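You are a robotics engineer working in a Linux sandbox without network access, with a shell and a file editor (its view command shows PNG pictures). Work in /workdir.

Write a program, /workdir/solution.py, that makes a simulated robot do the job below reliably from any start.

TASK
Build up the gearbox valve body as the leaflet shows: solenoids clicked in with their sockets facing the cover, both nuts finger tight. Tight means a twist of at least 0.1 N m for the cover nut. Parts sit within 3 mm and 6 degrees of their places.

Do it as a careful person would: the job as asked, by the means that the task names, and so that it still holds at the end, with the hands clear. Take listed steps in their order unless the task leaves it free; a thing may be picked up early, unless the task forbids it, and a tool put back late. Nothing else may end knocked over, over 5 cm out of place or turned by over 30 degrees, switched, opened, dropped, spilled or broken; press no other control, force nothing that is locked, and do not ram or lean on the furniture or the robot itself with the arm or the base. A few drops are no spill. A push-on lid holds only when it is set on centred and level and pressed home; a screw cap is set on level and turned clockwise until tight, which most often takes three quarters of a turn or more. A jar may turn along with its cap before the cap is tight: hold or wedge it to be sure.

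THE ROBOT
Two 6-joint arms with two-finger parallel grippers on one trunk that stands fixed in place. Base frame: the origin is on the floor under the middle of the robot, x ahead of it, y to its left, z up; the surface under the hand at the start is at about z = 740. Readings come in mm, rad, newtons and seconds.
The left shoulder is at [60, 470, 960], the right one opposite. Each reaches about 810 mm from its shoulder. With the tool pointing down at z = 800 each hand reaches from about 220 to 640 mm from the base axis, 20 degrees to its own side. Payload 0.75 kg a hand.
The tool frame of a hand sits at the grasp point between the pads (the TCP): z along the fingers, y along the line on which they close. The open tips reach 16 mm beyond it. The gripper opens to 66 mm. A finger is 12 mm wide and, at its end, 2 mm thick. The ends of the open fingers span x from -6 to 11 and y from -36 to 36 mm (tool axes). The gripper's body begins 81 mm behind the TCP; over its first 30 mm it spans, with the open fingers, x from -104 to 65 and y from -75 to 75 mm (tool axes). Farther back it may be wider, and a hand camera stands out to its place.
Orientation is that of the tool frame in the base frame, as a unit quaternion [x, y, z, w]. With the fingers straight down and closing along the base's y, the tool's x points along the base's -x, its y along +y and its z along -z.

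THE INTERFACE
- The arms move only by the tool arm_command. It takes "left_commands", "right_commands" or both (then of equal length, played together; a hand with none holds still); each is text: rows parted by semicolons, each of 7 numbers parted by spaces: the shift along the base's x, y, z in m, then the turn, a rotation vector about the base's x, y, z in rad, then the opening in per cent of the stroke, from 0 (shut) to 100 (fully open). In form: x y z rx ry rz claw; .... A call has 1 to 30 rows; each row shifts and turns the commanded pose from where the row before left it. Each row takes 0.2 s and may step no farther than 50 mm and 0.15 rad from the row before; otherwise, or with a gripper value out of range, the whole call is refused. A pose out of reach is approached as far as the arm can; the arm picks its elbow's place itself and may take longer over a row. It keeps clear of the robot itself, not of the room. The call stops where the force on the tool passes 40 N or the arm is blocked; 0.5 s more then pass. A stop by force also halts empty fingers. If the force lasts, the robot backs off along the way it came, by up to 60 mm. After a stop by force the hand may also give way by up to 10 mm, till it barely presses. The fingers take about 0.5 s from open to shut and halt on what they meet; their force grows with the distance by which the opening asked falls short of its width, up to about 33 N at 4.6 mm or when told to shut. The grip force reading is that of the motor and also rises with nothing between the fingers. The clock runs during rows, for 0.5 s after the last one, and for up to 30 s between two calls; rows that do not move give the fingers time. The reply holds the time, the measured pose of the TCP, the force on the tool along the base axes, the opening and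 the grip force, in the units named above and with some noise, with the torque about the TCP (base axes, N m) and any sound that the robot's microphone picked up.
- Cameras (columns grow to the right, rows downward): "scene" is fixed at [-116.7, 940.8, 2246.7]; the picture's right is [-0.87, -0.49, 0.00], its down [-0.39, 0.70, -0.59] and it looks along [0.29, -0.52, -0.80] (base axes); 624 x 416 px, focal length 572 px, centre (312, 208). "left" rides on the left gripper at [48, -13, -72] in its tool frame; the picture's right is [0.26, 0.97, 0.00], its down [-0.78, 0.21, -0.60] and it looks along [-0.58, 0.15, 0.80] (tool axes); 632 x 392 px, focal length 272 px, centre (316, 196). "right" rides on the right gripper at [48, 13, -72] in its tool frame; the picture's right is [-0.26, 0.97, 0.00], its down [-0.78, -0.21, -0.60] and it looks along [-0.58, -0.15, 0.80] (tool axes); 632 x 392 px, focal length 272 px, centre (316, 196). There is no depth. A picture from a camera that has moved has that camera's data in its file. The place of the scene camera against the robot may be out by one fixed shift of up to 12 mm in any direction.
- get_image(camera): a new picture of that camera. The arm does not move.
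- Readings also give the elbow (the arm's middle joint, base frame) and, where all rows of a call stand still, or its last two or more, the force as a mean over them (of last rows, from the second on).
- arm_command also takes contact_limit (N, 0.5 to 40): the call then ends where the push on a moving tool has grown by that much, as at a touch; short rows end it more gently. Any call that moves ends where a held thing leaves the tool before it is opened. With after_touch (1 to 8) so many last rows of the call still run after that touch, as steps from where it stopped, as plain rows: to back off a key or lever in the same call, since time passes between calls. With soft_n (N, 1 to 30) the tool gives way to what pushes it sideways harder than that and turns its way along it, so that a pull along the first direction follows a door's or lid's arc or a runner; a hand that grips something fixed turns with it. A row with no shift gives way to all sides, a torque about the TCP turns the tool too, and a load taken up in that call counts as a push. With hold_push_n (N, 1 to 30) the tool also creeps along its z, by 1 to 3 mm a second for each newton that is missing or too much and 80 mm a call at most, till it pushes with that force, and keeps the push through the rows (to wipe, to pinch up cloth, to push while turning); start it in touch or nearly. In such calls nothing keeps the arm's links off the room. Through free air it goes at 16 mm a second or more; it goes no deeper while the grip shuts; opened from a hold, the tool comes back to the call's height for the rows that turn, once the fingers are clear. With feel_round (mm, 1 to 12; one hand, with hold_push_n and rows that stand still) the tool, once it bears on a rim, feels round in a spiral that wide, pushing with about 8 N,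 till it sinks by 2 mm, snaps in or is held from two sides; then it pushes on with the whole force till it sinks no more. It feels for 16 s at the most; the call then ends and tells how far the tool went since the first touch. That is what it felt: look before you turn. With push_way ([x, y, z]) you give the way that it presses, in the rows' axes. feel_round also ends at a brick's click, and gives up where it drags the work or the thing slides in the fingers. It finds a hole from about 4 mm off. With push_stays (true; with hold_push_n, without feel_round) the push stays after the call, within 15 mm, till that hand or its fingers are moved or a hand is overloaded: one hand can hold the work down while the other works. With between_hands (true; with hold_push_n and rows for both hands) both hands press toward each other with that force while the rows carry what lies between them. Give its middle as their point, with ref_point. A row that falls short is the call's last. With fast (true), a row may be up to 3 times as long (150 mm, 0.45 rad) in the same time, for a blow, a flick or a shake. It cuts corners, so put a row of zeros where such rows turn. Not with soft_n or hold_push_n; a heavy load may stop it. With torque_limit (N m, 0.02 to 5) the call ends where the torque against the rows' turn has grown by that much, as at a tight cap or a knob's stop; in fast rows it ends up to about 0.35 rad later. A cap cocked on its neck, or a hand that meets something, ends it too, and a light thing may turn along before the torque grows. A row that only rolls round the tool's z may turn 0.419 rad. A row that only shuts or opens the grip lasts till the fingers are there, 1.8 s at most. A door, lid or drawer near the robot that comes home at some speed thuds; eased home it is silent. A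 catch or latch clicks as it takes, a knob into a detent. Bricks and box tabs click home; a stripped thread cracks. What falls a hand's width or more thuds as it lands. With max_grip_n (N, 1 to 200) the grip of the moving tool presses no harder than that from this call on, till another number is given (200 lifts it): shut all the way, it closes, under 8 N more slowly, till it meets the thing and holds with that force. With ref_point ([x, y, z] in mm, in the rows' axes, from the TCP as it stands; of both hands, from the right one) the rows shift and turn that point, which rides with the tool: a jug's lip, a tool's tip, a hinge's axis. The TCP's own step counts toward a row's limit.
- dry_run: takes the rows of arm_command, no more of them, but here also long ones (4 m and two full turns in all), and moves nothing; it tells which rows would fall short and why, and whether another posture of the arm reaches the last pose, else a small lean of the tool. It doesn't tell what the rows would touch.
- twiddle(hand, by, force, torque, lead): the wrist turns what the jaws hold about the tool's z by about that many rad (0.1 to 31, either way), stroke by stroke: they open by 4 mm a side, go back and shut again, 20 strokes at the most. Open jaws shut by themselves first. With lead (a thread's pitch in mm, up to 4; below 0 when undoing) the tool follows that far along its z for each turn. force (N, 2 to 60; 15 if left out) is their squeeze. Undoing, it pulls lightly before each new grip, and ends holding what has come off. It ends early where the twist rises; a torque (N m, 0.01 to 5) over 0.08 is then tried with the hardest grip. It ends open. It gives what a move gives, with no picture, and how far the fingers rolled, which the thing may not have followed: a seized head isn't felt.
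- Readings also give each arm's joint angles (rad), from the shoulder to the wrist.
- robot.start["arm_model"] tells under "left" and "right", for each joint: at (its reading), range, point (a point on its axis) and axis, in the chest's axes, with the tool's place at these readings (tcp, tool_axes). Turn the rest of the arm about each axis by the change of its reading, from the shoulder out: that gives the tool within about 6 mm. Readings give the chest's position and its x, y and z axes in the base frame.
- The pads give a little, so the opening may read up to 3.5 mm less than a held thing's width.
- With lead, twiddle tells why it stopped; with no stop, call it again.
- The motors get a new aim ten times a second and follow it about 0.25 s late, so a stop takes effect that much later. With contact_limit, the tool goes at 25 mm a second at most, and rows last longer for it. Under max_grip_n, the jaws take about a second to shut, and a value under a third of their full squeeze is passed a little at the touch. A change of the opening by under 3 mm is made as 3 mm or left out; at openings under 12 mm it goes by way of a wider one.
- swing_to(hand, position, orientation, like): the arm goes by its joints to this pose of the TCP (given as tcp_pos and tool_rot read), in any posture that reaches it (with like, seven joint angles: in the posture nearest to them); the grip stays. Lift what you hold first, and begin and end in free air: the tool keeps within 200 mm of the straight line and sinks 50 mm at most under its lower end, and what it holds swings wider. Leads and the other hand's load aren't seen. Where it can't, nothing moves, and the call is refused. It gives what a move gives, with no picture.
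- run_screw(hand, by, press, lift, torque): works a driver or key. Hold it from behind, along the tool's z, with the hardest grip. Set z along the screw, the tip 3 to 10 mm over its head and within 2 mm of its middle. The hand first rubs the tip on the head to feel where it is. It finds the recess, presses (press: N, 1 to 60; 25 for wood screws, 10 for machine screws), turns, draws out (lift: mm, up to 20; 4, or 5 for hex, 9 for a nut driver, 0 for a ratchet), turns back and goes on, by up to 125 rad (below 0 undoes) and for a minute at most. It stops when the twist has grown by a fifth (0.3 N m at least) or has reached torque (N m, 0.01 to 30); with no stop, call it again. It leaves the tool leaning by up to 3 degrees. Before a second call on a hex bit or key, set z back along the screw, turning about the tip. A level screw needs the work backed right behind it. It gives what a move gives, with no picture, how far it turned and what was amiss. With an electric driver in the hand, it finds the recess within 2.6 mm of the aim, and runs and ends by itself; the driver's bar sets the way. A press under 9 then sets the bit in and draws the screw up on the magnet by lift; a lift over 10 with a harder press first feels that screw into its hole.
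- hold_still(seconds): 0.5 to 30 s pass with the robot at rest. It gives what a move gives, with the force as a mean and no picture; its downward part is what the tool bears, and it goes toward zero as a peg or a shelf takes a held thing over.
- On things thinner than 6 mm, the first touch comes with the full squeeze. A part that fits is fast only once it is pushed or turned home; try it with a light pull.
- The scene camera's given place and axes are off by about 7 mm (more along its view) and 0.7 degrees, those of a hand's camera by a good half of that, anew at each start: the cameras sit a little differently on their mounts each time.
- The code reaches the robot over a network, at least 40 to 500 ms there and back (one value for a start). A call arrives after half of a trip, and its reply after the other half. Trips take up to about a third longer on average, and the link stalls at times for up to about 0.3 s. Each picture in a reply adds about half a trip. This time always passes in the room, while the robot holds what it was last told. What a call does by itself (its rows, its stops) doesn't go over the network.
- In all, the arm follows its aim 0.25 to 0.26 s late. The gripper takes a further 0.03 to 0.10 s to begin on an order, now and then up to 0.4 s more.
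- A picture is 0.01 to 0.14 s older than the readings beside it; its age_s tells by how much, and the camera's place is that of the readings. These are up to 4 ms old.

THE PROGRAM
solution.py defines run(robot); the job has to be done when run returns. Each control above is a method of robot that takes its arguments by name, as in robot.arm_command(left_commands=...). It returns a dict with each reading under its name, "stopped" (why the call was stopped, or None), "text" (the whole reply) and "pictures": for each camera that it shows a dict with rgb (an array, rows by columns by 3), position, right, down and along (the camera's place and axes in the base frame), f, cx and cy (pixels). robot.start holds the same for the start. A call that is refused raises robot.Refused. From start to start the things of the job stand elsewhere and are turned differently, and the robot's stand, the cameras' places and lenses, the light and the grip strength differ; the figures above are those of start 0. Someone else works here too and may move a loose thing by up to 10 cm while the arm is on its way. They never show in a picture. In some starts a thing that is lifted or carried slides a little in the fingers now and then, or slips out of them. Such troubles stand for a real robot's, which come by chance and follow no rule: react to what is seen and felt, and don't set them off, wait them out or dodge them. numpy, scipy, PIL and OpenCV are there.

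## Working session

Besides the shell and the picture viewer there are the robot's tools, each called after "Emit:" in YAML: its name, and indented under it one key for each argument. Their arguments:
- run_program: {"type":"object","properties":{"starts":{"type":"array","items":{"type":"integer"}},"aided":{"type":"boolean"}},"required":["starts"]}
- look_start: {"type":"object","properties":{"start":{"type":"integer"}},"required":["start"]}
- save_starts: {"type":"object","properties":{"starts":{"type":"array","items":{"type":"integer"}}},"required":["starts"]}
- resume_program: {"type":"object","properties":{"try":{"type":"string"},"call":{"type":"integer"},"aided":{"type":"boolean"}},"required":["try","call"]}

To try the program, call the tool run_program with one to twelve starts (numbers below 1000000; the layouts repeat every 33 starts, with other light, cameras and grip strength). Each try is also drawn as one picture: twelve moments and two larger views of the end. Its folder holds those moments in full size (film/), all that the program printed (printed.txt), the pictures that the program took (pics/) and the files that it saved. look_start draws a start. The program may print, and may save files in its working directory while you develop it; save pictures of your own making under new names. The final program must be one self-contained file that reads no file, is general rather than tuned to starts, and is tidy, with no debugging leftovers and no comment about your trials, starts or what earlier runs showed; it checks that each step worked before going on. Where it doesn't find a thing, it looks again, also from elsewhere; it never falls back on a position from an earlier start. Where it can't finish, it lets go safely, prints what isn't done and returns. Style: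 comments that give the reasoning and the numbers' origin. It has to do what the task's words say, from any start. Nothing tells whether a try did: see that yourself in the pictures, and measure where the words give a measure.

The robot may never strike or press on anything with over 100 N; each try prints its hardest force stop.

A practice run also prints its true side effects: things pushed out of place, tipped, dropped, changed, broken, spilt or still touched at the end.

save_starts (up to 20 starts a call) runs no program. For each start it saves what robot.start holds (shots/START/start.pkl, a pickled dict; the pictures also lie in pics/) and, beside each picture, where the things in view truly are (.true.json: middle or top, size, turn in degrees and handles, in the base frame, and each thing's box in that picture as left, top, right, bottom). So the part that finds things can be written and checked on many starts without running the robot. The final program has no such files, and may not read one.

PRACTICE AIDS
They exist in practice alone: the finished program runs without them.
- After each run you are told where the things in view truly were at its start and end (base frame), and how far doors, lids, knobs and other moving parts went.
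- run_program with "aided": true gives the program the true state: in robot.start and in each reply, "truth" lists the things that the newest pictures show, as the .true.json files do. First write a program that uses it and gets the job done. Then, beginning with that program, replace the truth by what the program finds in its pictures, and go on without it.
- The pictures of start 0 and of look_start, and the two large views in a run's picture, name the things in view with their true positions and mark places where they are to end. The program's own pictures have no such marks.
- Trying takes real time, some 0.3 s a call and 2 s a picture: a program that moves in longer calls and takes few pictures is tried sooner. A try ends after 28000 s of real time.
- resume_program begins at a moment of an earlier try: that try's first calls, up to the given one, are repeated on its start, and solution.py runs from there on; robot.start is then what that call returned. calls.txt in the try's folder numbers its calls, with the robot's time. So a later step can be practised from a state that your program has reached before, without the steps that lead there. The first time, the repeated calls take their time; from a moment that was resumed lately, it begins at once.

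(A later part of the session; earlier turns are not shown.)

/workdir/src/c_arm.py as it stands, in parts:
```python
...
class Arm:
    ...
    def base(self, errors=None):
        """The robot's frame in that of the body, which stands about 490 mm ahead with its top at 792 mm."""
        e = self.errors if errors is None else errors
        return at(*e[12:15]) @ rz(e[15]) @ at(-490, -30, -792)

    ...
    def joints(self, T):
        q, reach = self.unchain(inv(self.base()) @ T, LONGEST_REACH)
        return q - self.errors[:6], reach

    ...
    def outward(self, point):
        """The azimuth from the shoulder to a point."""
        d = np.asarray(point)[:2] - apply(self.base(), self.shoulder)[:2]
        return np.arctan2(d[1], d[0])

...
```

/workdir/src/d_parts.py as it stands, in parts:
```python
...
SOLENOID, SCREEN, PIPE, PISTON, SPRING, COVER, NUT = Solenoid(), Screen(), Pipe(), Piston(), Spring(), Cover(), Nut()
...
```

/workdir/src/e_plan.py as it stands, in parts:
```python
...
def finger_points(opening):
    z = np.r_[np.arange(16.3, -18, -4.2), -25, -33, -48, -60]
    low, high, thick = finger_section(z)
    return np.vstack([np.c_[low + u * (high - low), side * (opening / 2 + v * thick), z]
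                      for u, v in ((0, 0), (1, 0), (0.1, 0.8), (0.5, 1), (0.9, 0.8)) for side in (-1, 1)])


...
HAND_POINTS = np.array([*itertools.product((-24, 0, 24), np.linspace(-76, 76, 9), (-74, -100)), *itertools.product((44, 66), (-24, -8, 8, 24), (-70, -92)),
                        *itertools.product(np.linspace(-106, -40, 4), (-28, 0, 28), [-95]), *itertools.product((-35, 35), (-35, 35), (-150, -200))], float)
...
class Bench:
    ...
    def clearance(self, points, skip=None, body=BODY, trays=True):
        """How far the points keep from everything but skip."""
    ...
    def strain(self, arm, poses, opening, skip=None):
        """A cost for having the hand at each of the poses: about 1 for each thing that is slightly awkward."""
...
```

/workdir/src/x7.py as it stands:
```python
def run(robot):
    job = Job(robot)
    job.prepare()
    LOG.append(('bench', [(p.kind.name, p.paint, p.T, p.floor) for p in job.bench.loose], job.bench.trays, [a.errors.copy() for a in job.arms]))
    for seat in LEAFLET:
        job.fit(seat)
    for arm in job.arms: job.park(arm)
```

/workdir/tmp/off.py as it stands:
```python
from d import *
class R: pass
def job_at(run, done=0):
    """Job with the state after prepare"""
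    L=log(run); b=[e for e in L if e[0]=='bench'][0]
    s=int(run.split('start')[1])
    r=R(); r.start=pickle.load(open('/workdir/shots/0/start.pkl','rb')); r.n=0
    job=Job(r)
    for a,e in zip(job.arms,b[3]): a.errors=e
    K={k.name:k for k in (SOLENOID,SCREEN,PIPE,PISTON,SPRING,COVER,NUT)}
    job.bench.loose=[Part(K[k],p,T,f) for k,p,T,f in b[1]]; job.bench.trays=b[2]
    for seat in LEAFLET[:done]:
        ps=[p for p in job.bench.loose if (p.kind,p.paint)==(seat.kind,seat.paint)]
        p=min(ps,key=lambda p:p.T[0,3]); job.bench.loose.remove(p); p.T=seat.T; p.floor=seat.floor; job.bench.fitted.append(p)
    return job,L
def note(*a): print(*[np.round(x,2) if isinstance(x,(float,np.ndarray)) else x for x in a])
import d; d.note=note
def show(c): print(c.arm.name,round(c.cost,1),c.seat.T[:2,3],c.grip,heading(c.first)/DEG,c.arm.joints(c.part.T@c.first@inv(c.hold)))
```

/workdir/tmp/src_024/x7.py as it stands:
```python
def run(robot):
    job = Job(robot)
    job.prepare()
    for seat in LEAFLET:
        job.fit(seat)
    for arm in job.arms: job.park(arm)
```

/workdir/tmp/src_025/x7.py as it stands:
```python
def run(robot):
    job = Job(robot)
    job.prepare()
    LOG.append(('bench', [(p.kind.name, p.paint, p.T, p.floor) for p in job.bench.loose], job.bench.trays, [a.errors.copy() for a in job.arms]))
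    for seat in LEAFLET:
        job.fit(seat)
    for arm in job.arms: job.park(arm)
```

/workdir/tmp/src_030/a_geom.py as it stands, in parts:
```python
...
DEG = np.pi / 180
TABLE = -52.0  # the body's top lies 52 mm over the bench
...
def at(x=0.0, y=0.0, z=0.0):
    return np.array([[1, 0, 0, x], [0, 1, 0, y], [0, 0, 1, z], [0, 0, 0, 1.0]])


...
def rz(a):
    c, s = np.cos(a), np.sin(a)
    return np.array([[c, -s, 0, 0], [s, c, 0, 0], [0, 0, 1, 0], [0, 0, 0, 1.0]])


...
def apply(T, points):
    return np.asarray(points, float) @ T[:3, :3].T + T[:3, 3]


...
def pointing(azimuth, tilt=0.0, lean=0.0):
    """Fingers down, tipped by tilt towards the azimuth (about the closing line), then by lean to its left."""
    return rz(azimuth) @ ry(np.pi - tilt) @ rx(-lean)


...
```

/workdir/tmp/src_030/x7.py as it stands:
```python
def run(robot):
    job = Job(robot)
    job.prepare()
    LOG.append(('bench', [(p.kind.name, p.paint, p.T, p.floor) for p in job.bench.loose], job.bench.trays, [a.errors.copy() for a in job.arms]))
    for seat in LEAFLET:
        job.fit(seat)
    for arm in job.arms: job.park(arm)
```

```bash
cd /workdir/tmp; cat > k6.py <<'E'
from off import *
job,L=job_at('030_start3',11)
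p=[p for p in job.bench.loose if p.kind is PISTON][0]; p.kind=PISTON.fallen[1]; p.T=at(182,-133,TABLE+30)@rz(-102*DEG)
arm=job.arms[1]
print(arm.errors, apply(arm.base(),arm.shoulder), arm.outward(p.T[:3,3])/DEG, np.linalg.norm(p.T[:2,3]-apply(arm.base(),arm.shoulder)[:2]))
mid=apply(p.T,(0,0,-15))
for az in (-102,-72,-42,-12,18,48,78):
  for tilt in (40,50,55,60,65):
    for short in (0,6):
      T=at(*mid)@rz(az*DEG)@at(-short)@pointing(0,tilt*DEG)@at(-4.3,0,-11.4)
      q,r=arm.joints(T)
      if r<610: print(az,tilt,short,round(r),q.round(2),job.bench.strain(arm,[T],42,p), (apply(T,HAND_POINTS)[:,2]-TABLE).min().round(), job.bench.clearance(apply(T,HAND_POINTS),p).min().round(),job.bench.clearance(apply(T,finger_points(42)),p).min().round())
E
OMP_NUM_THREADS=1 python3 k6.py; cat d.py | head -40
```

```text
[ -0.     0.    -0.     0.01  -0.01  -0.    -7.61  -4.35   3.8    0.     0.    -0.    -1.73 -51.96   1.61  -0.  ] [-433.69 -550.27  169.61] 34.126539718516156 743.7626950507082
18 50 0 597 [ 0.67  1.31  0.55 -0.59  0.52  0.75] [inf] 20.0 -5.0 31.0
18 50 6 591 [ 0.68  1.27  0.64 -0.65  0.49  0.82] [inf] 20.0 -3.0 27.0
18 55 0 588 [ 0.68  1.27  0.69 -0.89  0.4   1.06] [inf] 11.0 -5.0 26.0
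18 55 6 582 [ 0.68  1.24  0.76 -0.97  0.38  1.14] [inf] 11.0 -3.0 21.0
18 60 0 581 [ 0.69  1.25  0.78 -1.31  0.34  1.47] [inf] 2.0 -2.0 21.0
18 60 6 575 [ 0.69  1.23  0.84 -1.4   0.34  1.57] [inf] 2.0 -2.0 16.0
18 65 0 575 [ 0.69  1.26  0.83 -1.74  0.35  1.9 ] [inf] -7.0 -8.0 17.0
18 65 6 570 [ 0.7   1.23  0.89 -1.82  0.36  1.99] [inf] -7.0 -8.0 11.0
48 50 0 595 [ 0.53  1.29  0.58  0.52  0.48 -0.68] [inf] 20.0 7.0 30.0
48 50 6 589 [ 0.53  1.25  0.67  0.57  0.45 -0.75] [inf] 20.0 10.0 27.0
48 55 0 585 [ 0.53  1.26  0.72  0.83  0.35 -1.  ] [inf] 11.0 8.0 27.0
48 55 6 580 [ 0.53  1.22  0.78  0.92  0.33 -1.09] [inf] 11.0 12.0 25.0
48 60 0 578 [ 0.52  1.24  0.8   1.31  0.29 -1.47] [inf] 2.0 10.0 26.0
48 60 6 573 [ 0.52  1.21  0.86  1.42  0.29 -1.59] [21.71] 2.0 12.0 21.0
48 65 0 573 [ 0.52  1.24  0.86  1.81  0.31 -1.97] [inf] -7.0 6.0 21.0
48 65 6 567 [ 0.52  1.22  0.91  1.89  0.32 -2.06] [inf] -7.0 7.0 17.0
import sys,pickle,time,glob
for _f in sorted(glob.glob('/workdir/src/[a-h]_*.py')): exec(compile(open(_f).read(),_f,'exec'))
np.set_printoptions(suppress=True,linewidth=200,precision=2)
from v import grid,plot
def log(run): return pickle.load(open(f'/workdir/runs/{run}/log.pkl','rb'))
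def views(run,L=None):
    out=[]
    for e in (L or log(run)):
        if e[0]=='view':
            v=View(cv2.imdecode(e[3],1),e[5],(316,196),e[4],e[6],e[7]); v.id,v.name,v.tool,v.width,v.q,v.errors=e[1],e[2],*e[6:10]; out.append(v)
    return out
def u8(v,gam=1): return (255*(np.clip(v.rgb,0,255)/255)**gam).astype(np.uint8)
def lab(im,t): im=np.ascontiguousarray(im); cv2.putText(im,str(t),(4,im.shape[0]-6),0,.6,(0,255,0),2); return im
def dots(im,uv,s=1,c=(0,255,0)):
    for p in uv:
        if np.isfinite(p).all() and abs(p).max()<5000: cv2.circle(im,tuple(np.round(((p+.5)*s-.5)*8).astype(int)),6,c,-1,cv2.LINE_AA,3)
def balance(V):
    for name in ('left','right'):
        g=np.stack(np.meshgrid(np.arange(-15,35,5.),np.arange(-60,120,5.)),-1).reshape(-1,2); P=np.c_[g,0*g[:,0]]
        c=np.vstack([sample(v.rgb,v.project(P)[None])[0] for v in V[:16] if v.name==name]); c=c[np.isfinite(c[:,0])]; c=c[c.sum(1)>np.percentile(c.sum(1),50)]
        w=np.median(c/c.mean(1,keepdims=True),0).astype(np.float32)
        for v in V:
            if v.name==name: v.rgb=v.rgb/w
    return V
def crop(v,K,T,floor=-1e9,txt='',z=4,h=150,gam=.8):
    c=v.project(apply(T,(0,0,-K.height/3))); M=np.array([[z,0,h-z*c[0]],[0,z,h-z*c[1]]]); im=cv2.warpAffine(u8(v,gam),M,(2*h,2*h),flags=cv2.INTER_CUBIC)
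    e=K.edges(v,T,floor)
    if len(e): dots(im,(v.project(apply(T,e[:,:3]))-c)*z+h)
    cv2.putText(im,txt,(2,12),0,.45,(255,255,255),1); return im
```

```bash
cd /workdir; tmp/build.sh x7.py; cp -r src tmp/src_031; cat tmp/n.sh tmp/s10.py; ls runs | tail -3
```

```text
#!/bin/bash
sed 's/  */ /g; s/\[ /[/g; s/ \]/]/g' /workdir/runs/$1/notes.txt | cut -c1-${2:-230}
from d import *
import re,glob
for f in sorted(glob.glob('/workdir/runs/%s*/notes.txt'%sys.argv[1])):
    txt=open(f).read().split('\n'); run=f.split('/')[-2]
    hits=[i for i,l in enumerate(txt) if 'held thing left' in l and re.search(r'#(\d+)',l)]
    if not hits: continue
    L=log(run); C={e[1]:e for e in L if e[0]=='call'}
    for i in hits:
        n=int(re.search(r'#(\d+)',txt[i]).group(1))
        k=i
        while k>0 and txt[k].startswith(' '): k-=1
        e=C[n]; hand='left' if '(left' in txt[i] else 'right'
        p=C[n-1][4]
        print(run,n,txt[k][:24],'|',re.search(r'row \d+',txt[i]).group(0),'of',len(e[3].get(hand+'_commands','').split(';')),np.array(p[hand+'_tcp_pos']),'->',np.array(e[4][hand+'_tcp_pos']),p[hand+'_opening'],e[4][hand+'_opening'], 'thud' in e[4]['text'])
030_start4
030_start7
030_start9
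```

Emit:
run_program:
  starts: [7,28,33,34,35,36,37,38,39,40,41,42]

```text
start 7: the program ran to its end; ended at 1287 s after 859 calls; force stops 0; side effects: none; picture: runs/031_start7/film.png
truly, at the start (base frame, mm): accumulator piston middle [514.0, -257.0, 752.0], turned -97.0 degrees; coil spring middle [402.0, -297.0, 762.0], turned -65.0 degrees; accumulator piston middle [572.0, -229.0, 752.0], turned -76.0 degrees; coil spring middle [422.0, -343.0, 762.0], turned -65.0 degrees; accumulator piston middle [701.0, -271.0, 752.0], turned -69.0 degrees; coil spring middle [381.0, -252.0, 762.0], turned -65.0 degrees; oil screen middle [329.0, -259.0, 766.0], turned -65.0 degrees; oil screen middle [346.0, -296.0, 766.0], turned -65.0 degrees; feed pipe middle [374.0, -356.0, 772.0], turned -65.0 degrees; accumulator cover middle [669.0, 131.0, 755.0], turned -80.0 degrees; shift solenoid middle [474.0, 302.0, 781.0], turned -119.0 degrees; shift solenoid middle [449.0, 258.0, 781.0], turned -119.0 degrees; shift solenoid middle [425.0, 215.0, 781.0], turned -119.0 degrees; shift solenoid middle [418.0, 333.0, 781.0], turned -119.0 degrees; shift solenoid middle [393.0, 289.0, 781.0], turned -119.0 degrees; shift solenoid middle [369.0, 246.0, 781.0], turned -119.0 degrees
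truly, at the end (base frame, mm): oil screen middle [493.0, -100.0, 788.0], turned -63.0 degrees; oil screen middle [493.0, -135.0, 788.0], turned -83.0 degrees; feed pipe middle [443.0, -118.0, 794.0], turned 90.0 degrees; accumulator cover middle [458.0, 15.0, 807.0], turned -90.0 degrees; shift solenoid middle [537.0, -83.0, 803.0], turned -88.0 degrees; shift solenoid middle [537.0, 85.0, 803.0], turned -90.0 degrees; shift solenoid middle [537.0, -41.0, 803.0], turned -90.0 degrees; shift solenoid middle [537.0, -125.0, 803.0], turned -90.0 degrees; shift solenoid middle [537.0, 1.0, 803.0], turned -91.0 degrees; shift solenoid middle [537.0, 43.0, 803.0], turned -90.0 degrees; cover nut middle [458.0, 93.0, 826.0], turned -24.0 degrees; cover nut middle [458.0, -63.0, 826.0], turned 5.0 degrees; solenoid holder middle [422.0, 273.0, 755.0], turned -119.0 degrees; spring holder middle [377.0, -309.0, 749.0], turned -66.0 degrees

start 28: the program ran to its end; ended at 1301 s after 824 calls; force stops 0; side effects: none; picture: runs/031_start28/film.png
truly, at the start (base frame, mm): accumulator piston middle [566.0, -142.0, 752.0], turned -77.0 degrees; coil spring middle [453.0, -242.0, 762.0], turned -113.0 degrees; accumulator piston middle [560.0, -198.0, 752.0], turned -95.0 degrees; coil spring middle [433.0, -288.0, 762.0], turned -113.0 degrees; accumulator piston middle [545.0, -311.0, 752.0], turned -79.0 degrees; coil spring middle [473.0, -197.0, 762.0], turned -113.0 degrees; oil screen middle [433.0, -163.0, 766.0], turned -113.0 degrees; oil screen middle [417.0, -200.0, 766.0], turned -113.0 degrees; feed pipe middle [390.0, -261.0, 772.0], turned -113.0 degrees; accumulator cover middle [614.0, 332.0, 755.0], turned -90.0 degrees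; shift solenoid middle [448.0, 452.0, 781.0], turned -56.0 degrees; shift solenoid middle [476.0, 410.0, 781.0], turned -56.0 degrees; shift solenoid middle [504.0, 369.0, 781.0], turned -56.0 degrees; shift solenoid middle [395.0, 416.0, 781.0], turned -56.0 degrees; shift solenoid middle [423.0, 375.0, 781.0], turned -56.0 degrees; shift solenoid middle [450.0, 333.0, 781.0], turned -56.0 degrees
truly, at the end (base frame, mm): oil screen middle [493.0, 0.0, 788.0], turned -58.0 degrees; oil screen middle [493.0, -35.0, 788.0], turned -67.0 degrees; feed pipe middle [443.0, -18.0, 794.0], turned -90.0 degrees; accumulator cover middle [459.0, 115.0, 807.0], turned -90.0 degrees; shift solenoid middle [537.0, 185.0, 803.0], turned -90.0 degrees; shift solenoid middle [537.0, 17.0, 803.0], turned -90.0 degrees; shift solenoid middle [537.0, 59.0, 803.0], turned -90.0 degrees; shift solenoid middle [537.0, -25.0, 803.0], turned -90.0 degrees; shift solenoid middle [537.0, 143.0, 803.0], turned -90.0 degrees; shift solenoid middle [537.0, 101.0, 803.0], turned -90.0 degrees; cover nut middle [458.0, 37.0, 826.0], turned -10.0 degrees; solenoid holder middle [450.0, 396.0, 755.0], turned -56.0 degrees; spring holder middle [427.0, -235.0, 749.0], turned -114.0 degrees

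start 33: the program ran to its end; ended at 1471 s after 863 calls; force stops 0; side effects: none; picture: runs/031_start33/film.png
truly, at the start (base frame, mm): accumulator piston middle [607.0, -87.0, 752.0], turned -97.0 degrees; coil spring middle [381.0, -180.0, 762.0], turned -59.0 degrees; accumulator piston middle [589.0, -137.0, 752.0], turned -99.0 degrees; coil spring middle [407.0, -223.0, 762.0], turned -59.0 degrees; accumulator piston middle [580.0, -229.0, 752.0], turned -62.0 degrees; coil spring middle [355.0, -138.0, 762.0], turned -59.0 degrees; oil screen middle [305.0, -151.0, 766.0], turned -59.0 degrees; oil screen middle [326.0, -185.0, 766.0], turned -59.0 degrees; feed pipe middle [361.0, -242.0, 772.0], turned -59.0 degrees; accumulator cover middle [610.0, 335.0, 755.0], turned -104.0 degrees; shift solenoid middle [416.0, 468.0, 781.0], turned -59.0 degrees; shift solenoid middle [442.0, 425.0, 781.0], turned -59.0 degrees; shift solenoid middle [468.0, 382.0, 781.0], turned -59.0 degrees; shift solenoid middle [361.0, 434.0, 781.0], turned -59.0 degrees; shift solenoid middle [387.0, 392.0, 781.0], turned -59.0 degrees; shift solenoid middle [413.0, 349.0, 781.0], turned -59.0 degrees
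truly, at the end (base frame, mm): oil screen middle [493.0, -35.0, 788.0], turned -13.0 degrees; oil screen middle [493.0, 0.0, 788.0], turned 0.0 degrees; feed pipe middle [443.0, -18.0, 794.0], turned -90.0 degrees; accumulator cover middle [458.0, 116.0, 807.0], turned 90.0 degrees; shift solenoid middle [537.0, 185.0, 803.0], turned -90.0 degrees; shift solenoid middle [537.0, 17.0, 803.0], turned -89.0 degrees; shift solenoid middle [537.0, 59.0, 803.0], turned -90.0 degrees; shift solenoid middle [537.0, -25.0, 803.0], turned -90.0 degrees; shift solenoid middle [537.0, 143.0, 803.0], turned -90.0 degrees; shift solenoid middle [537.0, 101.0, 803.0], turned -90.0 degrees; cover nut middle [458.0, 37.0, 826.0], turned -97.0 degrees; cover nut middle [458.0, 193.0, 826.0], turned -68.0 degrees; solenoid holder middle [417.0, 411.0, 755.0], turned -59.0 degrees; spring holder middle [358.0, -194.0, 749.0], turned -58.0 degrees

start 34: the program ran to its end; ended at 1364 s after 791 calls; force stops 0; side effects: none; picture: runs/031_start34/film.png
truly, at the start (base frame, mm): accumulator piston middle [514.0, -132.0, 752.0], turned -68.0 degrees; coil spring middle [385.0, -164.0, 762.0], turned -61.0 degrees; accumulator piston middle [620.0, -99.0, 752.0], turned -56.0 degrees; coil spring middle [410.0, -208.0, 762.0], turned -61.0 degrees; accumulator piston middle [571.0, -254.0, 752.0], turned -73.0 degrees; coil spring middle [360.0, -120.0, 762.0], turned -61.0 degrees; oil screen middle [309.0, -132.0, 766.0], turned -61.0 degrees; oil screen middle [329.0, -167.0, 766.0], turned -61.0 degrees; feed pipe middle [362.0, -225.0, 772.0], turned -61.0 degrees; accumulator cover middle [636.0, 365.0, 755.0], turned -77.0 degrees; shift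 solenoid middle [412.0, 407.0, 781.0], turned -53.0 degrees; shift solenoid middle [442.0, 367.0, 781.0], turned -53.0 degrees; shift solenoid middle [472.0, 327.0, 781.0], turned -53.0 degrees; shift solenoid middle [361.0, 369.0, 781.0], turned -53.0 degrees; shift solenoid middle [391.0, 329.0, 781.0], turned -53.0 degrees; shift solenoid middle [421.0, 289.0, 781.0], turned -53.0 degrees
truly, at the end (base frame, mm): accumulator piston middle [620.0, -99.0, 752.0], turned -56.0 degrees; accumulator piston middle [571.0, -254.0, 752.0], turned -73.0 degrees; accumulator cover middle [636.0, 365.0, 755.0], turned -77.0 degrees; shift solenoid middle [411.0, 407.0, 781.0], turned -54.0 degrees; shift solenoid middle [537.0, 17.0, 803.0], turned -89.0 degrees; shift solenoid middle [537.0, 59.0, 803.0], turned -90.0 degrees; shift solenoid middle [537.0, -25.0, 803.0], turned -90.0 degrees; shift solenoid middle [340.0, 307.0, 753.0], turned -148.0 degrees; cover nut middle [605.0, -193.0, 746.0], turned -78.0 degrees; solenoid holder middle [419.0, 351.0, 755.0], turned -54.0 degrees
se Trouble("none was found within reach")
<run_path>.Trouble: none was found within reach

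start 35: the program ran to its end; ended at 1910 s after 1042 calls; force stops 0; side effects: vb piston1 on the floor; picture: runs/031_start35/film.png
truly, at the start (base frame, mm): accumulator piston middle [496.0, -208.0, 752.0], turned -97.0 degrees; coil spring middle [407.0, -168.0, 762.0], turned -68.0 degrees; accumulator piston middle [539.0, -104.0, 752.0], turned -70.0 degrees; coil spring middle [426.0, -214.0, 762.0], turned -68.0 degrees; accumulator piston middle [581.0, -313.0, 752.0], turned -85.0 degrees; coil spring middle [389.0, -121.0, 762.0], turned -68.0 degrees; oil screen middle [337.0, -125.0, 766.0], turned -68.0 degrees; oil screen middle [352.0, -163.0, 766.0], turned -68.0 degrees; feed pipe middle [376.0, -225.0, 772.0], turned -68.0 degrees; accumulator cover middle [696.0, 295.0, 755.0], turned -101.0 degrees; shift solenoid middle [518.0, 425.0, 781.0], turned -83.0 degrees; shift solenoid middle [524.0, 376.0, 781.0], turned -83.0 degrees; shift solenoid middle [530.0, 326.0, 781.0], turned -83.0 degrees; shift solenoid middle [455.0, 418.0, 781.0], turned -83.0 degrees; shift solenoid middle [460.0, 368.0, 781.0], turned -83.0 degrees; shift solenoid middle [466.0, 319.0, 781.0], turned -83.0 degrees
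truly, at the end (base frame, mm): oil screen middle [493.0, 0.0, 788.0], turned -124.0 degrees; oil screen middle [493.0, -35.0, 788.0], turned -124.0 degrees; feed pipe middle [443.0, -18.0, 794.0], turned -90.0 degrees; accumulator cover middle [458.0, 114.0, 807.0], turned -90.0 degrees; shift solenoid middle [537.0, 185.0, 803.0], turned -90.0 degrees; shift solenoid middle [537.0, 17.0, 803.0], turned -93.0 degrees; shift solenoid middle [537.0, 59.0, 803.0], turned -90.0 degrees; shift solenoid middle [537.0, -25.0, 803.0], turned -90.0 degrees; shift solenoid middle [537.0, 143.0, 803.0], turned -90.0 degrees; shift solenoid middle [537.0, 101.0, 803.0], turned -90.0 degrees; cover nut middle [458.0, 37.0, 826.0], turned -80.0 degrees; cover nut middle [458.0, 193.0, 826.0], turned -7.0 degrees; solenoid holder middle [495.0, 373.0, 755.0], turned -83.0 degrees; spring holder middle [383.0, -178.0, 749.0], turned -68.0 degrees

start 36: the program ran to its end; ended at 1335 s after 877 calls; force stops 0; side effects: none; picture: runs/031_start36/film.png
truly, at the start (base frame, mm): accumulator piston middle [646.0, -98.0, 752.0], turned -65.0 degrees; coil spring middle [396.0, -149.0, 762.0], turned -68.0 degrees; accumulator piston middle [556.0, -108.0, 752.0], turned -91.0 degrees; coil spring middle [415.0, -195.0, 762.0], turned -68.0 degrees; accumulator piston middle [501.0, -317.0, 752.0], turned -82.0 degrees; coil spring middle [377.0, -103.0, 762.0], turned -68.0 degrees; oil screen middle [325.0, -108.0, 766.0], turned -68.0 degrees; oil screen middle [340.0, -145.0, 766.0], turned -68.0 degrees; feed pipe middle [366.0, -207.0, 772.0], turned -68.0 degrees; accumulator cover middle [617.0, 391.0, 755.0], turned -97.0 degrees;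 shift solenoid middle [524.0, 394.0, 781.0], turned -127.0 degrees; shift solenoid middle [494.0, 354.0, 781.0], turned -127.0 degrees; shift solenoid middle [464.0, 314.0, 781.0], turned -127.0 degrees; shift solenoid middle [474.0, 433.0, 781.0], turned -127.0 degrees; shift solenoid middle [443.0, 393.0, 781.0], turned -127.0 degrees; shift solenoid middle [413.0, 353.0, 781.0], turned -127.0 degrees
truly, at the end (base frame, mm): oil screen middle [493.0, 0.0, 788.0], turned -59.0 degrees; oil screen middle [493.0, -35.0, 788.0], turned -27.0 degrees; feed pipe middle [443.0, -18.0, 794.0], turned -90.0 degrees; accumulator cover middle [458.0, 115.0, 807.0], turned 90.0 degrees; shift solenoid middle [537.0, 17.0, 803.0], turned -90.0 degrees; shift solenoid middle [537.0, 185.0, 803.0], turned -91.0 degrees; shift solenoid middle [537.0, 59.0, 803.0], turned -90.0 degrees; shift solenoid middle [537.0, -25.0, 803.0], turned -90.0 degrees; shift solenoid middle [537.0, 101.0, 803.0], turned -90.0 degrees; shift solenoid middle [537.0, 143.0, 803.0], turned -90.0 degrees; cover nut middle [458.0, 193.0, 826.0], turned -8.0 degrees; cover nut middle [458.0, 37.0, 826.0], turned -83.0 degrees; solenoid holder middle [471.0, 371.0, 755.0], turned -128.0 degrees; spring holder middle [372.0, -158.0, 749.0], turned -67.0 degrees

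start 37: the program ran to its end; ended at 150 s after 99 calls; force stops 0; side effects: none; picture: runs/031_start37/film.png
truly, at the start (base frame, mm): accumulator piston middle [568.0, -94.0, 752.0], turned -61.0 degrees; coil spring middle [405.0, -158.0, 762.0], turned -113.0 degrees; accumulator piston middle [511.0, -208.0, 752.0], turned -98.0 degrees; coil spring middle [385.0, -204.0, 762.0], turned -113.0 degrees; accumulator piston middle [634.0, -309.0, 752.0], turned -73.0 degrees; coil spring middle [424.0, -112.0, 762.0], turned -113.0 degrees; oil screen middle [384.0, -78.0, 766.0], turned -113.0 degrees; oil screen middle [368.0, -115.0, 766.0], turned -113.0 degrees; feed pipe middle [342.0, -177.0, 772.0], turned -113.0 degrees; accumulator cover middle [647.0, 368.0, 755.0], turned -69.0 degrees; shift solenoid middle [473.0, 425.0, 781.0], turned -90.0 degrees; shift solenoid middle [473.0, 375.0, 781.0], turned -90.0 degrees; shift solenoid middle [473.0, 325.0, 781.0], turned -90.0 degrees; shift solenoid middle [409.0, 424.0, 781.0], turned -90.0 degrees; shift solenoid middle [409.0, 374.0, 781.0], turned -90.0 degrees; shift solenoid middle [409.0, 324.0, 781.0], turned -90.0 degrees
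truly, at the end (base frame, mm): accumulator piston middle [568.0, -94.0, 752.0], turned -61.0 degrees; coil spring middle [405.0, -158.0, 762.0], turned -113.0 degrees; accumulator piston middle [511.0, -208.0, 752.0], turned -98.0 degrees; coil spring middle [385.0, -204.0, 762.0], turned -113.0 degrees; accumulator piston middle [634.0, -309.0, 752.0], turned -73.0 degrees; coil spring middle [424.0, -112.0, 762.0], turned -113.0 degrees; oil screen middle [384.0, -78.0, 766.0], turned -113.0 degrees; oil screen middle [368.0, -115.0, 766.0], turned -113.0 degrees; feed pipe middle [342.0, -177.0, 772.0], turned -113.0 degrees; accumulator cover middle [647.0, 368.0, 755.0], turned -69.0 degrees; shift solenoid middle [473.0, 425.0, 781.0], turned -90.0 degrees; shift solenoid middle [473.0, 375.0, 781.0], turned -90.0 degrees; shift solenoid middle [473.0, 325.0, 781.0], turned -90.0 degrees; shift solenoid middle [538.0, 143.0, 803.0], turned -90.0 degrees; shift solenoid middle [409.0, 374.0, 781.0], turned -90.0 degrees; shift solenoid middle [409.0, 324.0, 781.0], turned -90.0 degrees
     ~~~~~~~~~^~~~~~~~
TypeError: can't multiply sequence by non-int of type 'numpy.bool'

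start 38: the program ran to its end; ended at 1424 s after 876 calls; force stops 0; side effects: none; picture: runs/031_start38/film.png
truly, at the start (base frame, mm): accumulator piston middle [518.0, -137.0, 752.0], turned -94.0 degrees; coil spring middle [430.0, -189.0, 762.0], turned -101.0 degrees; accumulator piston middle [571.0, -236.0, 752.0], turned -72.0 degrees; coil spring middle [421.0, -238.0, 762.0], turned -101.0 degrees; accumulator piston middle [641.0, -291.0, 752.0], turned -84.0 degrees; coil spring middle [439.0, -140.0, 762.0], turned -101.0 degrees; oil screen middle [393.0, -116.0, 766.0], turned -101.0 degrees; oil screen middle [385.0, -155.0, 766.0], turned -101.0 degrees; feed pipe middle [373.0, -221.0, 772.0], turned -101.0 degrees; accumulator cover middle [582.0, 398.0, 755.0], turned -87.0 degrees; shift solenoid middle [472.0, 372.0, 781.0], turned -83.0 degrees; shift solenoid middle [479.0, 322.0, 781.0], turned -83.0 degrees; shift solenoid middle [485.0, 273.0, 781.0], turned -83.0 degrees; shift solenoid middle [409.0, 364.0, 781.0], turned -83.0 degrees; cover nut middle [675.0, -185.0, 746.0], turned -128.0 degrees; cover nut middle [577.0, -294.0, 746.0], turned -100.0 degrees
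truly, at the end (base frame, mm): oil screen middle [493.0, 0.0, 788.0], turned -58.0 degrees; oil screen middle [493.0, -35.0, 788.0], turned -131.0 degrees; feed pipe middle [443.0, -18.0, 794.0], turned -90.0 degrees; accumulator cover middle [458.0, 114.0, 807.0], turned -90.0 degrees; shift solenoid middle [537.0, 17.0, 803.0], turned -92.0 degrees; shift solenoid middle [537.0, 185.0, 803.0], turned -90.0 degrees; shift solenoid middle [537.0, 59.0, 803.0], turned -90.0 degrees; shift solenoid middle [537.0, -25.0, 803.0], turned -89.0 degrees; shift solenoid middle [537.0, 143.0, 803.0], turned -90.0 degrees; shift solenoid middle [537.0, 101.0, 803.0], turned -90.0 degrees; cover nut middle [458.0, 37.0, 826.0], turned -22.0 degrees; cover nut middle [458.0, 193.0, 826.0], turned -80.0 degrees; solenoid holder middle [451.0, 319.0, 755.0], turned -83.0 degrees; spring holder middle [404.0, -185.0, 749.0], turned -100.0 degrees

start 39: the program ran to its end; ended at 1383 s after 880 calls; force stops 0; side effects: none; picture: runs/031_start39/film.png
truly, at the start (base frame, mm): accumulator piston middle [560.0, -110.0, 752.0], turned -118.0 degrees; coil spring middle [387.0, -186.0, 762.0], turned -86.0 degrees; accumulator piston middle [634.0, -118.0, 752.0], turned -125.0 degrees; coil spring middle [391.0, -236.0, 762.0], turned -86.0 degrees; accumulator piston middle [523.0, -323.0, 752.0], turned -88.0 degrees; coil spring middle [383.0, -137.0, 762.0], turned -86.0 degrees; oil screen middle [332.0, -125.0, 766.0], turned -86.0 degrees; oil screen middle [335.0, -165.0, 766.0], turned -86.0 degrees; feed pipe middle [340.0, -232.0, 772.0], turned -86.0 degrees; accumulator cover middle [548.0, 426.0, 755.0], turned -100.0 degrees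; shift solenoid middle [397.0, 416.0, 781.0], turned -83.0 degrees; shift solenoid middle [403.0, 366.0, 781.0], turned -83.0 degrees; shift solenoid middle [409.0, 317.0, 781.0], turned -83.0 degrees; shift solenoid middle [333.0, 408.0, 781.0], turned -83.0 degrees; shift solenoid middle [340.0, 358.0, 781.0], turned -83.0 degrees; shift solenoid middle [346.0, 309.0, 781.0], turned -83.0 degrees
truly, at the end (base frame, mm): oil screen middle [493.0, 0.0, 788.0], turned -65.0 degrees; oil screen middle [493.0, -35.0, 788.0], turned -26.0 degrees; feed pipe middle [443.0, -18.0, 794.0], turned -90.0 degrees; accumulator cover middle [458.0, 115.0, 807.0], turned 90.0 degrees; shift solenoid middle [537.0, 17.0, 803.0], turned -90.0 degrees; shift solenoid middle [537.0, 185.0, 803.0], turned -90.0 degrees; shift solenoid middle [537.0, 59.0, 803.0], turned -90.0 degrees; shift solenoid middle [537.0, -25.0, 803.0], turned -89.0 degrees; shift solenoid middle [537.0, 143.0, 803.0], turned -90.0 degrees; shift solenoid middle [537.0, 101.0, 803.0], turned -90.0 degrees; cover nut middle [458.0, 37.0, 826.0], turned -21.0 degrees; cover nut middle [458.0, 193.0, 826.0], turned -7.0 degrees; solenoid holder middle [376.0, 363.0, 755.0], turned -83.0 degrees; spring holder middle [360.0, -188.0, 749.0], turned -85.0 degrees

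start 40: the program ran to its end; ended at 1323 s after 890 calls; force stops 0; side effects: none; picture: runs/031_start40/film.png
truly, at the start (base frame, mm): accumulator piston middle [514.0, -257.0, 752.0], turned -97.0 degrees; coil spring middle [402.0, -297.0, 762.0], turned -65.0 degrees; accumulator piston middle [572.0, -229.0, 752.0], turned -76.0 degrees; coil spring middle [423.0, -343.0, 762.0], turned -65.0 degrees; accumulator piston middle [701.0, -271.0, 752.0], turned -69.0 degrees; coil spring middle [381.0, -252.0, 762.0], turned -65.0 degrees; oil screen middle [329.0, -259.0, 766.0], turned -65.0 degrees; oil screen middle [346.0, -295.0, 766.0], turned -65.0 degrees; feed pipe middle [374.0, -356.0, 772.0], turned -65.0 degrees; accumulator cover middle [669.0, 132.0, 755.0], turned -80.0 degrees; shift solenoid middle [473.0, 302.0, 781.0], turned -119.0 degrees; shift solenoid middle [449.0, 259.0, 781.0], turned -119.0 degrees; shift solenoid middle [425.0, 215.0, 781.0], turned -119.0 degrees; shift solenoid middle [417.0, 333.0, 781.0], turned -119.0 degrees; shift solenoid middle [393.0, 290.0, 781.0], turned -119.0 degrees; shift solenoid middle [369.0, 246.0, 781.0], turned -119.0 degrees
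truly, at the end (base frame, mm): oil screen middle [493.0, -135.0, 788.0], turned -84.0 degrees; accumulator cover middle [458.0, 16.0, 807.0], turned -90.0 degrees; shift solenoid middle [537.0, -83.0, 803.0], turned -90.0 degrees; shift solenoid middle [537.0, 85.0, 803.0], turned -90.0 degrees; shift solenoid middle [537.0, -41.0, 803.0], turned -91.0 degrees; shift solenoid middle [537.0, -125.0, 803.0], turned -88.0 degrees; shift solenoid middle [537.0, 2.0, 803.0], turned -94.0 degrees; shift solenoid middle [537.0, 43.0, 803.0], turned -90.0 degrees; cover nut middle [458.0, 93.0, 826.0], turned -24.0 degrees; solenoid holder middle [422.0, 273.0, 755.0], turned -118.0 degrees; spring holder middle [377.0, -309.0, 749.0], turned -65.0 degrees

start 41: the program ran to its end; ended at 1427 s after 891 calls; force stops 0; side effects: none; picture: runs/031_start41/film.png
truly, at the start (base frame, mm): accumulator piston middle [567.0, -91.0, 752.0], turned -78.0 degrees; coil spring middle [399.0, -254.0, 762.0], turned -126.0 degrees; accumulator piston middle [576.0, -226.0, 752.0], turned -85.0 degrees; coil spring middle [369.0, -295.0, 762.0], turned -126.0 degrees; accumulator piston middle [537.0, -158.0, 752.0], turned -52.0 degrees; coil spring middle [428.0, -214.0, 762.0], turned -126.0 degrees; oil screen middle [396.0, -172.0, 766.0], turned -126.0 degrees; oil screen middle [373.0, -205.0, 766.0], turned -126.0 degrees; feed pipe middle [334.0, -259.0, 772.0], turned -126.0 degrees; accumulator cover middle [657.0, 326.0, 755.0], turned -97.0 degrees; shift solenoid middle [495.0, 435.0, 781.0], turned -107.0 degrees; shift solenoid middle [481.0, 387.0, 781.0], turned -107.0 degrees; shift solenoid middle [466.0, 339.0, 781.0],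 turned -107.0 degrees; shift solenoid middle [434.0, 453.0, 781.0], turned -107.0 degrees; shift solenoid middle [419.0, 405.0, 781.0], turned -107.0 degrees; shift solenoid middle [405.0, 357.0, 781.0], turned -107.0 degrees
truly, at the end (base frame, mm): oil screen middle [493.0, 0.0, 788.0], turned -64.0 degrees; oil screen middle [493.0, -34.0, 788.0], turned -61.0 degrees; feed pipe middle [443.0, -18.0, 794.0], turned -90.0 degrees; accumulator cover middle [458.0, 115.0, 807.0], turned -90.0 degrees; shift solenoid middle [537.0, 17.0, 803.0], turned -90.0 degrees; shift solenoid middle [537.0, 185.0, 803.0], turned -90.0 degrees; shift solenoid middle [537.0, 59.0, 803.0], turned -90.0 degrees; shift solenoid middle [537.0, -25.0, 803.0], turned -90.0 degrees; shift solenoid middle [537.0, 101.0, 803.0], turned -90.0 degrees; shift solenoid middle [537.0, 143.0, 803.0], turned -90.0 degrees; cover nut middle [458.0, 37.0, 826.0], turned -83.0 degrees; spring holder middle [379.0, -239.0, 749.0], turned -126.0 degrees; solenoid holder middle [454.0, 395.0, 755.0], turned -107.0 degrees

start 42: the program ran to its end; ended at 1418 s after 833 calls; force stops 0; side effects: none; picture: runs/031_start42/film.png
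truly, at the start (base frame, mm): accumulator piston middle [609.0, -117.0, 752.0], turned -119.0 degrees; coil spring middle [491.0, -237.0, 762.0], turned -81.0 degrees; accumulator piston middle [585.0, -234.0, 752.0], turned -88.0 degrees; coil spring middle [499.0, -287.0, 762.0], turned -81.0 degrees; accumulator piston middle [572.0, -329.0, 752.0], turned -125.0 degrees; coil spring middle [483.0, -188.0, 762.0], turned -81.0 degrees; oil screen middle [431.0, -181.0, 766.0], turned -81.0 degrees; oil screen middle [438.0, -221.0, 766.0], turned -81.0 degrees; feed pipe middle [449.0, -287.0, 772.0], turned -81.0 degrees; accumulator cover middle [643.0, 372.0, 755.0], turned -119.0 degrees; shift solenoid middle [456.0, 402.0, 781.0], turned -117.0 degrees; shift solenoid middle [433.0, 358.0, 781.0], turned -117.0 degrees; shift solenoid middle [410.0, 313.0, 781.0], turned -117.0 degrees; shift solenoid middle [399.0, 431.0, 781.0], turned -117.0 degrees; shift solenoid middle [376.0, 387.0, 781.0], turned -117.0 degrees; shift solenoid middle [353.0, 342.0, 781.0], turned -117.0 degrees
truly, at the end (base frame, mm): oil screen middle [493.0, 0.0, 788.0], turned -22.0 degrees; oil screen middle [493.0, -35.0, 788.0], turned -21.0 degrees; feed pipe middle [443.0, -18.0, 794.0], turned -90.0 degrees; accumulator cover middle [458.0, 115.0, 807.0], turned 90.0 degrees; shift solenoid middle [537.0, 17.0, 803.0], turned -91.0 degrees; shift solenoid middle [537.0, 185.0, 803.0], turned -90.0 degrees; shift solenoid middle [537.0, 59.0, 803.0], turned -90.0 degrees; shift solenoid middle [537.0, -25.0, 803.0], turned -90.0 degrees; shift solenoid middle [537.0, 101.0, 803.0], turned -91.0 degrees; shift solenoid middle [537.0, 143.0, 803.0], turned -90.0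 degrees; cover nut middle [458.0, 37.0, 826.0], turned -84.0 degrees; cover nut middle [458.0, 193.0, 826.0], turned -84.0 degrees; solenoid holder middle [405.0, 370.0, 755.0], turned -116.0 degrees; spring holder middle [464.0, -243.0, 749.0], turned -80.0 degrees
```

```bash
cd /workdir; tmp/n.sh 031_start37 | tail -25; echo ======; cd tmp; OMP_NUM_THREADS=1 python3 s10.py 031; grep -c ASTRAY ../runs/031*/notes.txt; grep -H ASTRAY ../runs/031*/notes.txt | cut -c9-
```

```text
solenoid orange left [49.9 -105.] [-10. 45. 0. 0.] 10.32 0.0 0.0 call 82 
 pick 84 70 0.9 0.9 [-0.37 0.01 -0.48 -0.08 0.18 -0.49]
 at [0.24 -1.1 0.59 -0.3 -0.06 -0.29]
 width 26.4 [1.05 -0.49 0.71 -0.3 -0.06 -0.29]
 slide 0.0 12.0 0.0 [0.18 -0.26 7.88] [1.8 -1.4 -3.7]
 slide 7.88 19.88 0.0 [0.43 -0.3 19.03] [0.7 -0.1 -2.9]
 #94 t=142.8 arm_command stopped in row 1 (left hand): the held thing left the tool; the commanded pose is now the measured one ['stopped in row 1 (left hand): the held thing left the tool; the commanded pose is now the measured o
ASTRAY it slipped out of the fingers
 body 19 0.95 [0.17 -0. 0.16 0.04 -0.01 -0.04]
 misfit 97 42 0.32 [0.07 0.09 0.13] [-2.43 4.82 43.17 -3.75 -2.04 13.02] 0.21
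 body 7 0.35 [0.21 0. 0.21 -0.02 -0.01 0.02]
 misfit 99 34 0.68 [0.68 0.12 0.13] [0.15 -0.16 0.67 -0.29 -0.12 0.12] 0.34
Traceback (most recent call last):
 File "solution.py", line 1715, in run
 try: _run(_Rec(robot))
 ~~~~^^^^^^^^^^^^^
 File "solution.py", line 1683, in run
 job.fit(seat)
 ~~~~~~~^^^^^^
 File "solution.py", line 1646, in fit
 note(seat.kind.name, seat.paint, arm.name, 'stop' if carry.seat is not seat else '', carry.seat.T[:2, 3], carry.grip, carry.cost, heading(carry.first) / DEG, heading(carry.last) / DEG, 'call', self.robot.n, 'resume' * resume, 'tu
 ~~~~~~~~~^~~~~~~~
TypeError: can't multiply sequence by non-int of type 'numpy.bool'

cpu 14.16
======
031_start34 178 solenoid yellow left  [4 | row 7 of 22 [388.7 333.8 848.8] -> [398.5 322.2 920.7] 26.5 0.0 False
031_start35 268 solenoid blue left  [ 49 | row 4 of 4 [522.  425.4 823.5] -> [522.8 425.9 836.1] 26.7 0.0 False
../runs/031_start28/notes.txt:1
../runs/031_start33/notes.txt:0
../runs/031_start34/notes.txt:1
../runs/031_start35/notes.txt:3
../runs/031_start36/notes.txt:1
../runs/031_start37/notes.txt:1
../runs/031_start38/notes.txt:1
../runs/031_start39/notes.txt:2
../runs/031_start40/notes.txt:2
../runs/031_start41/notes.txt:1
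../runs/031_start42/notes.txt:1
../runs/031_start7/notes.txt:0
031_start28/notes.txt:ASTRAY it slipped out of the fingers
031_start34/notes.txt:ASTRAY it slipped out of the fingers
031_start35/notes.txt:ASTRAY it slipped out of the fingers
031_start35/notes.txt:ASTRAY it slipped out of the fingers
031_start35/notes.txt:ASTRAY it is not to be seen in its place
031_start36/notes.txt:ASTRAY it has not come down tight
031_start37/notes.txt:ASTRAY it slipped out of the fingers
031_start38/notes.txt:ASTRAY it slipped out of the fingers
031_start39/notes.txt:ASTRAY it is no longer where it was
031_start39/notes.txt:ASTRAY it slipped out of the fingers
031_start40/notes.txt:ASTRAY it slipped out of the fingers
031_start40/notes.txt:ASTRAY the hand was stopped on its way
031_start41/notes.txt:ASTRAY it is no longer where it was
031_start42/notes.txt:ASTRAY it is no longer where it wasTraceback (most recent call last):
  File "/workdir/tmp/s10.py", line 14, in <module>
    print(run,n,txt[k][:24],'|',re.search(r'row \d+',txt[i]).group(0),'of',len(e[3].get(hand+'_commands','').split(';')),np.array(p[hand+'_tcp_pos']),'->',np.array(e[4][hand+'_tcp_pos']),p[hand+'_opening'],e[4][hand+'_opening'], 'thud' in e[4]['text'])
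                                ^^^^^^^^^^^^^^^^^^^^^^^^^^^^^^^^^^
AttributeError: 'NoneType' object has no attribute 'group'
```

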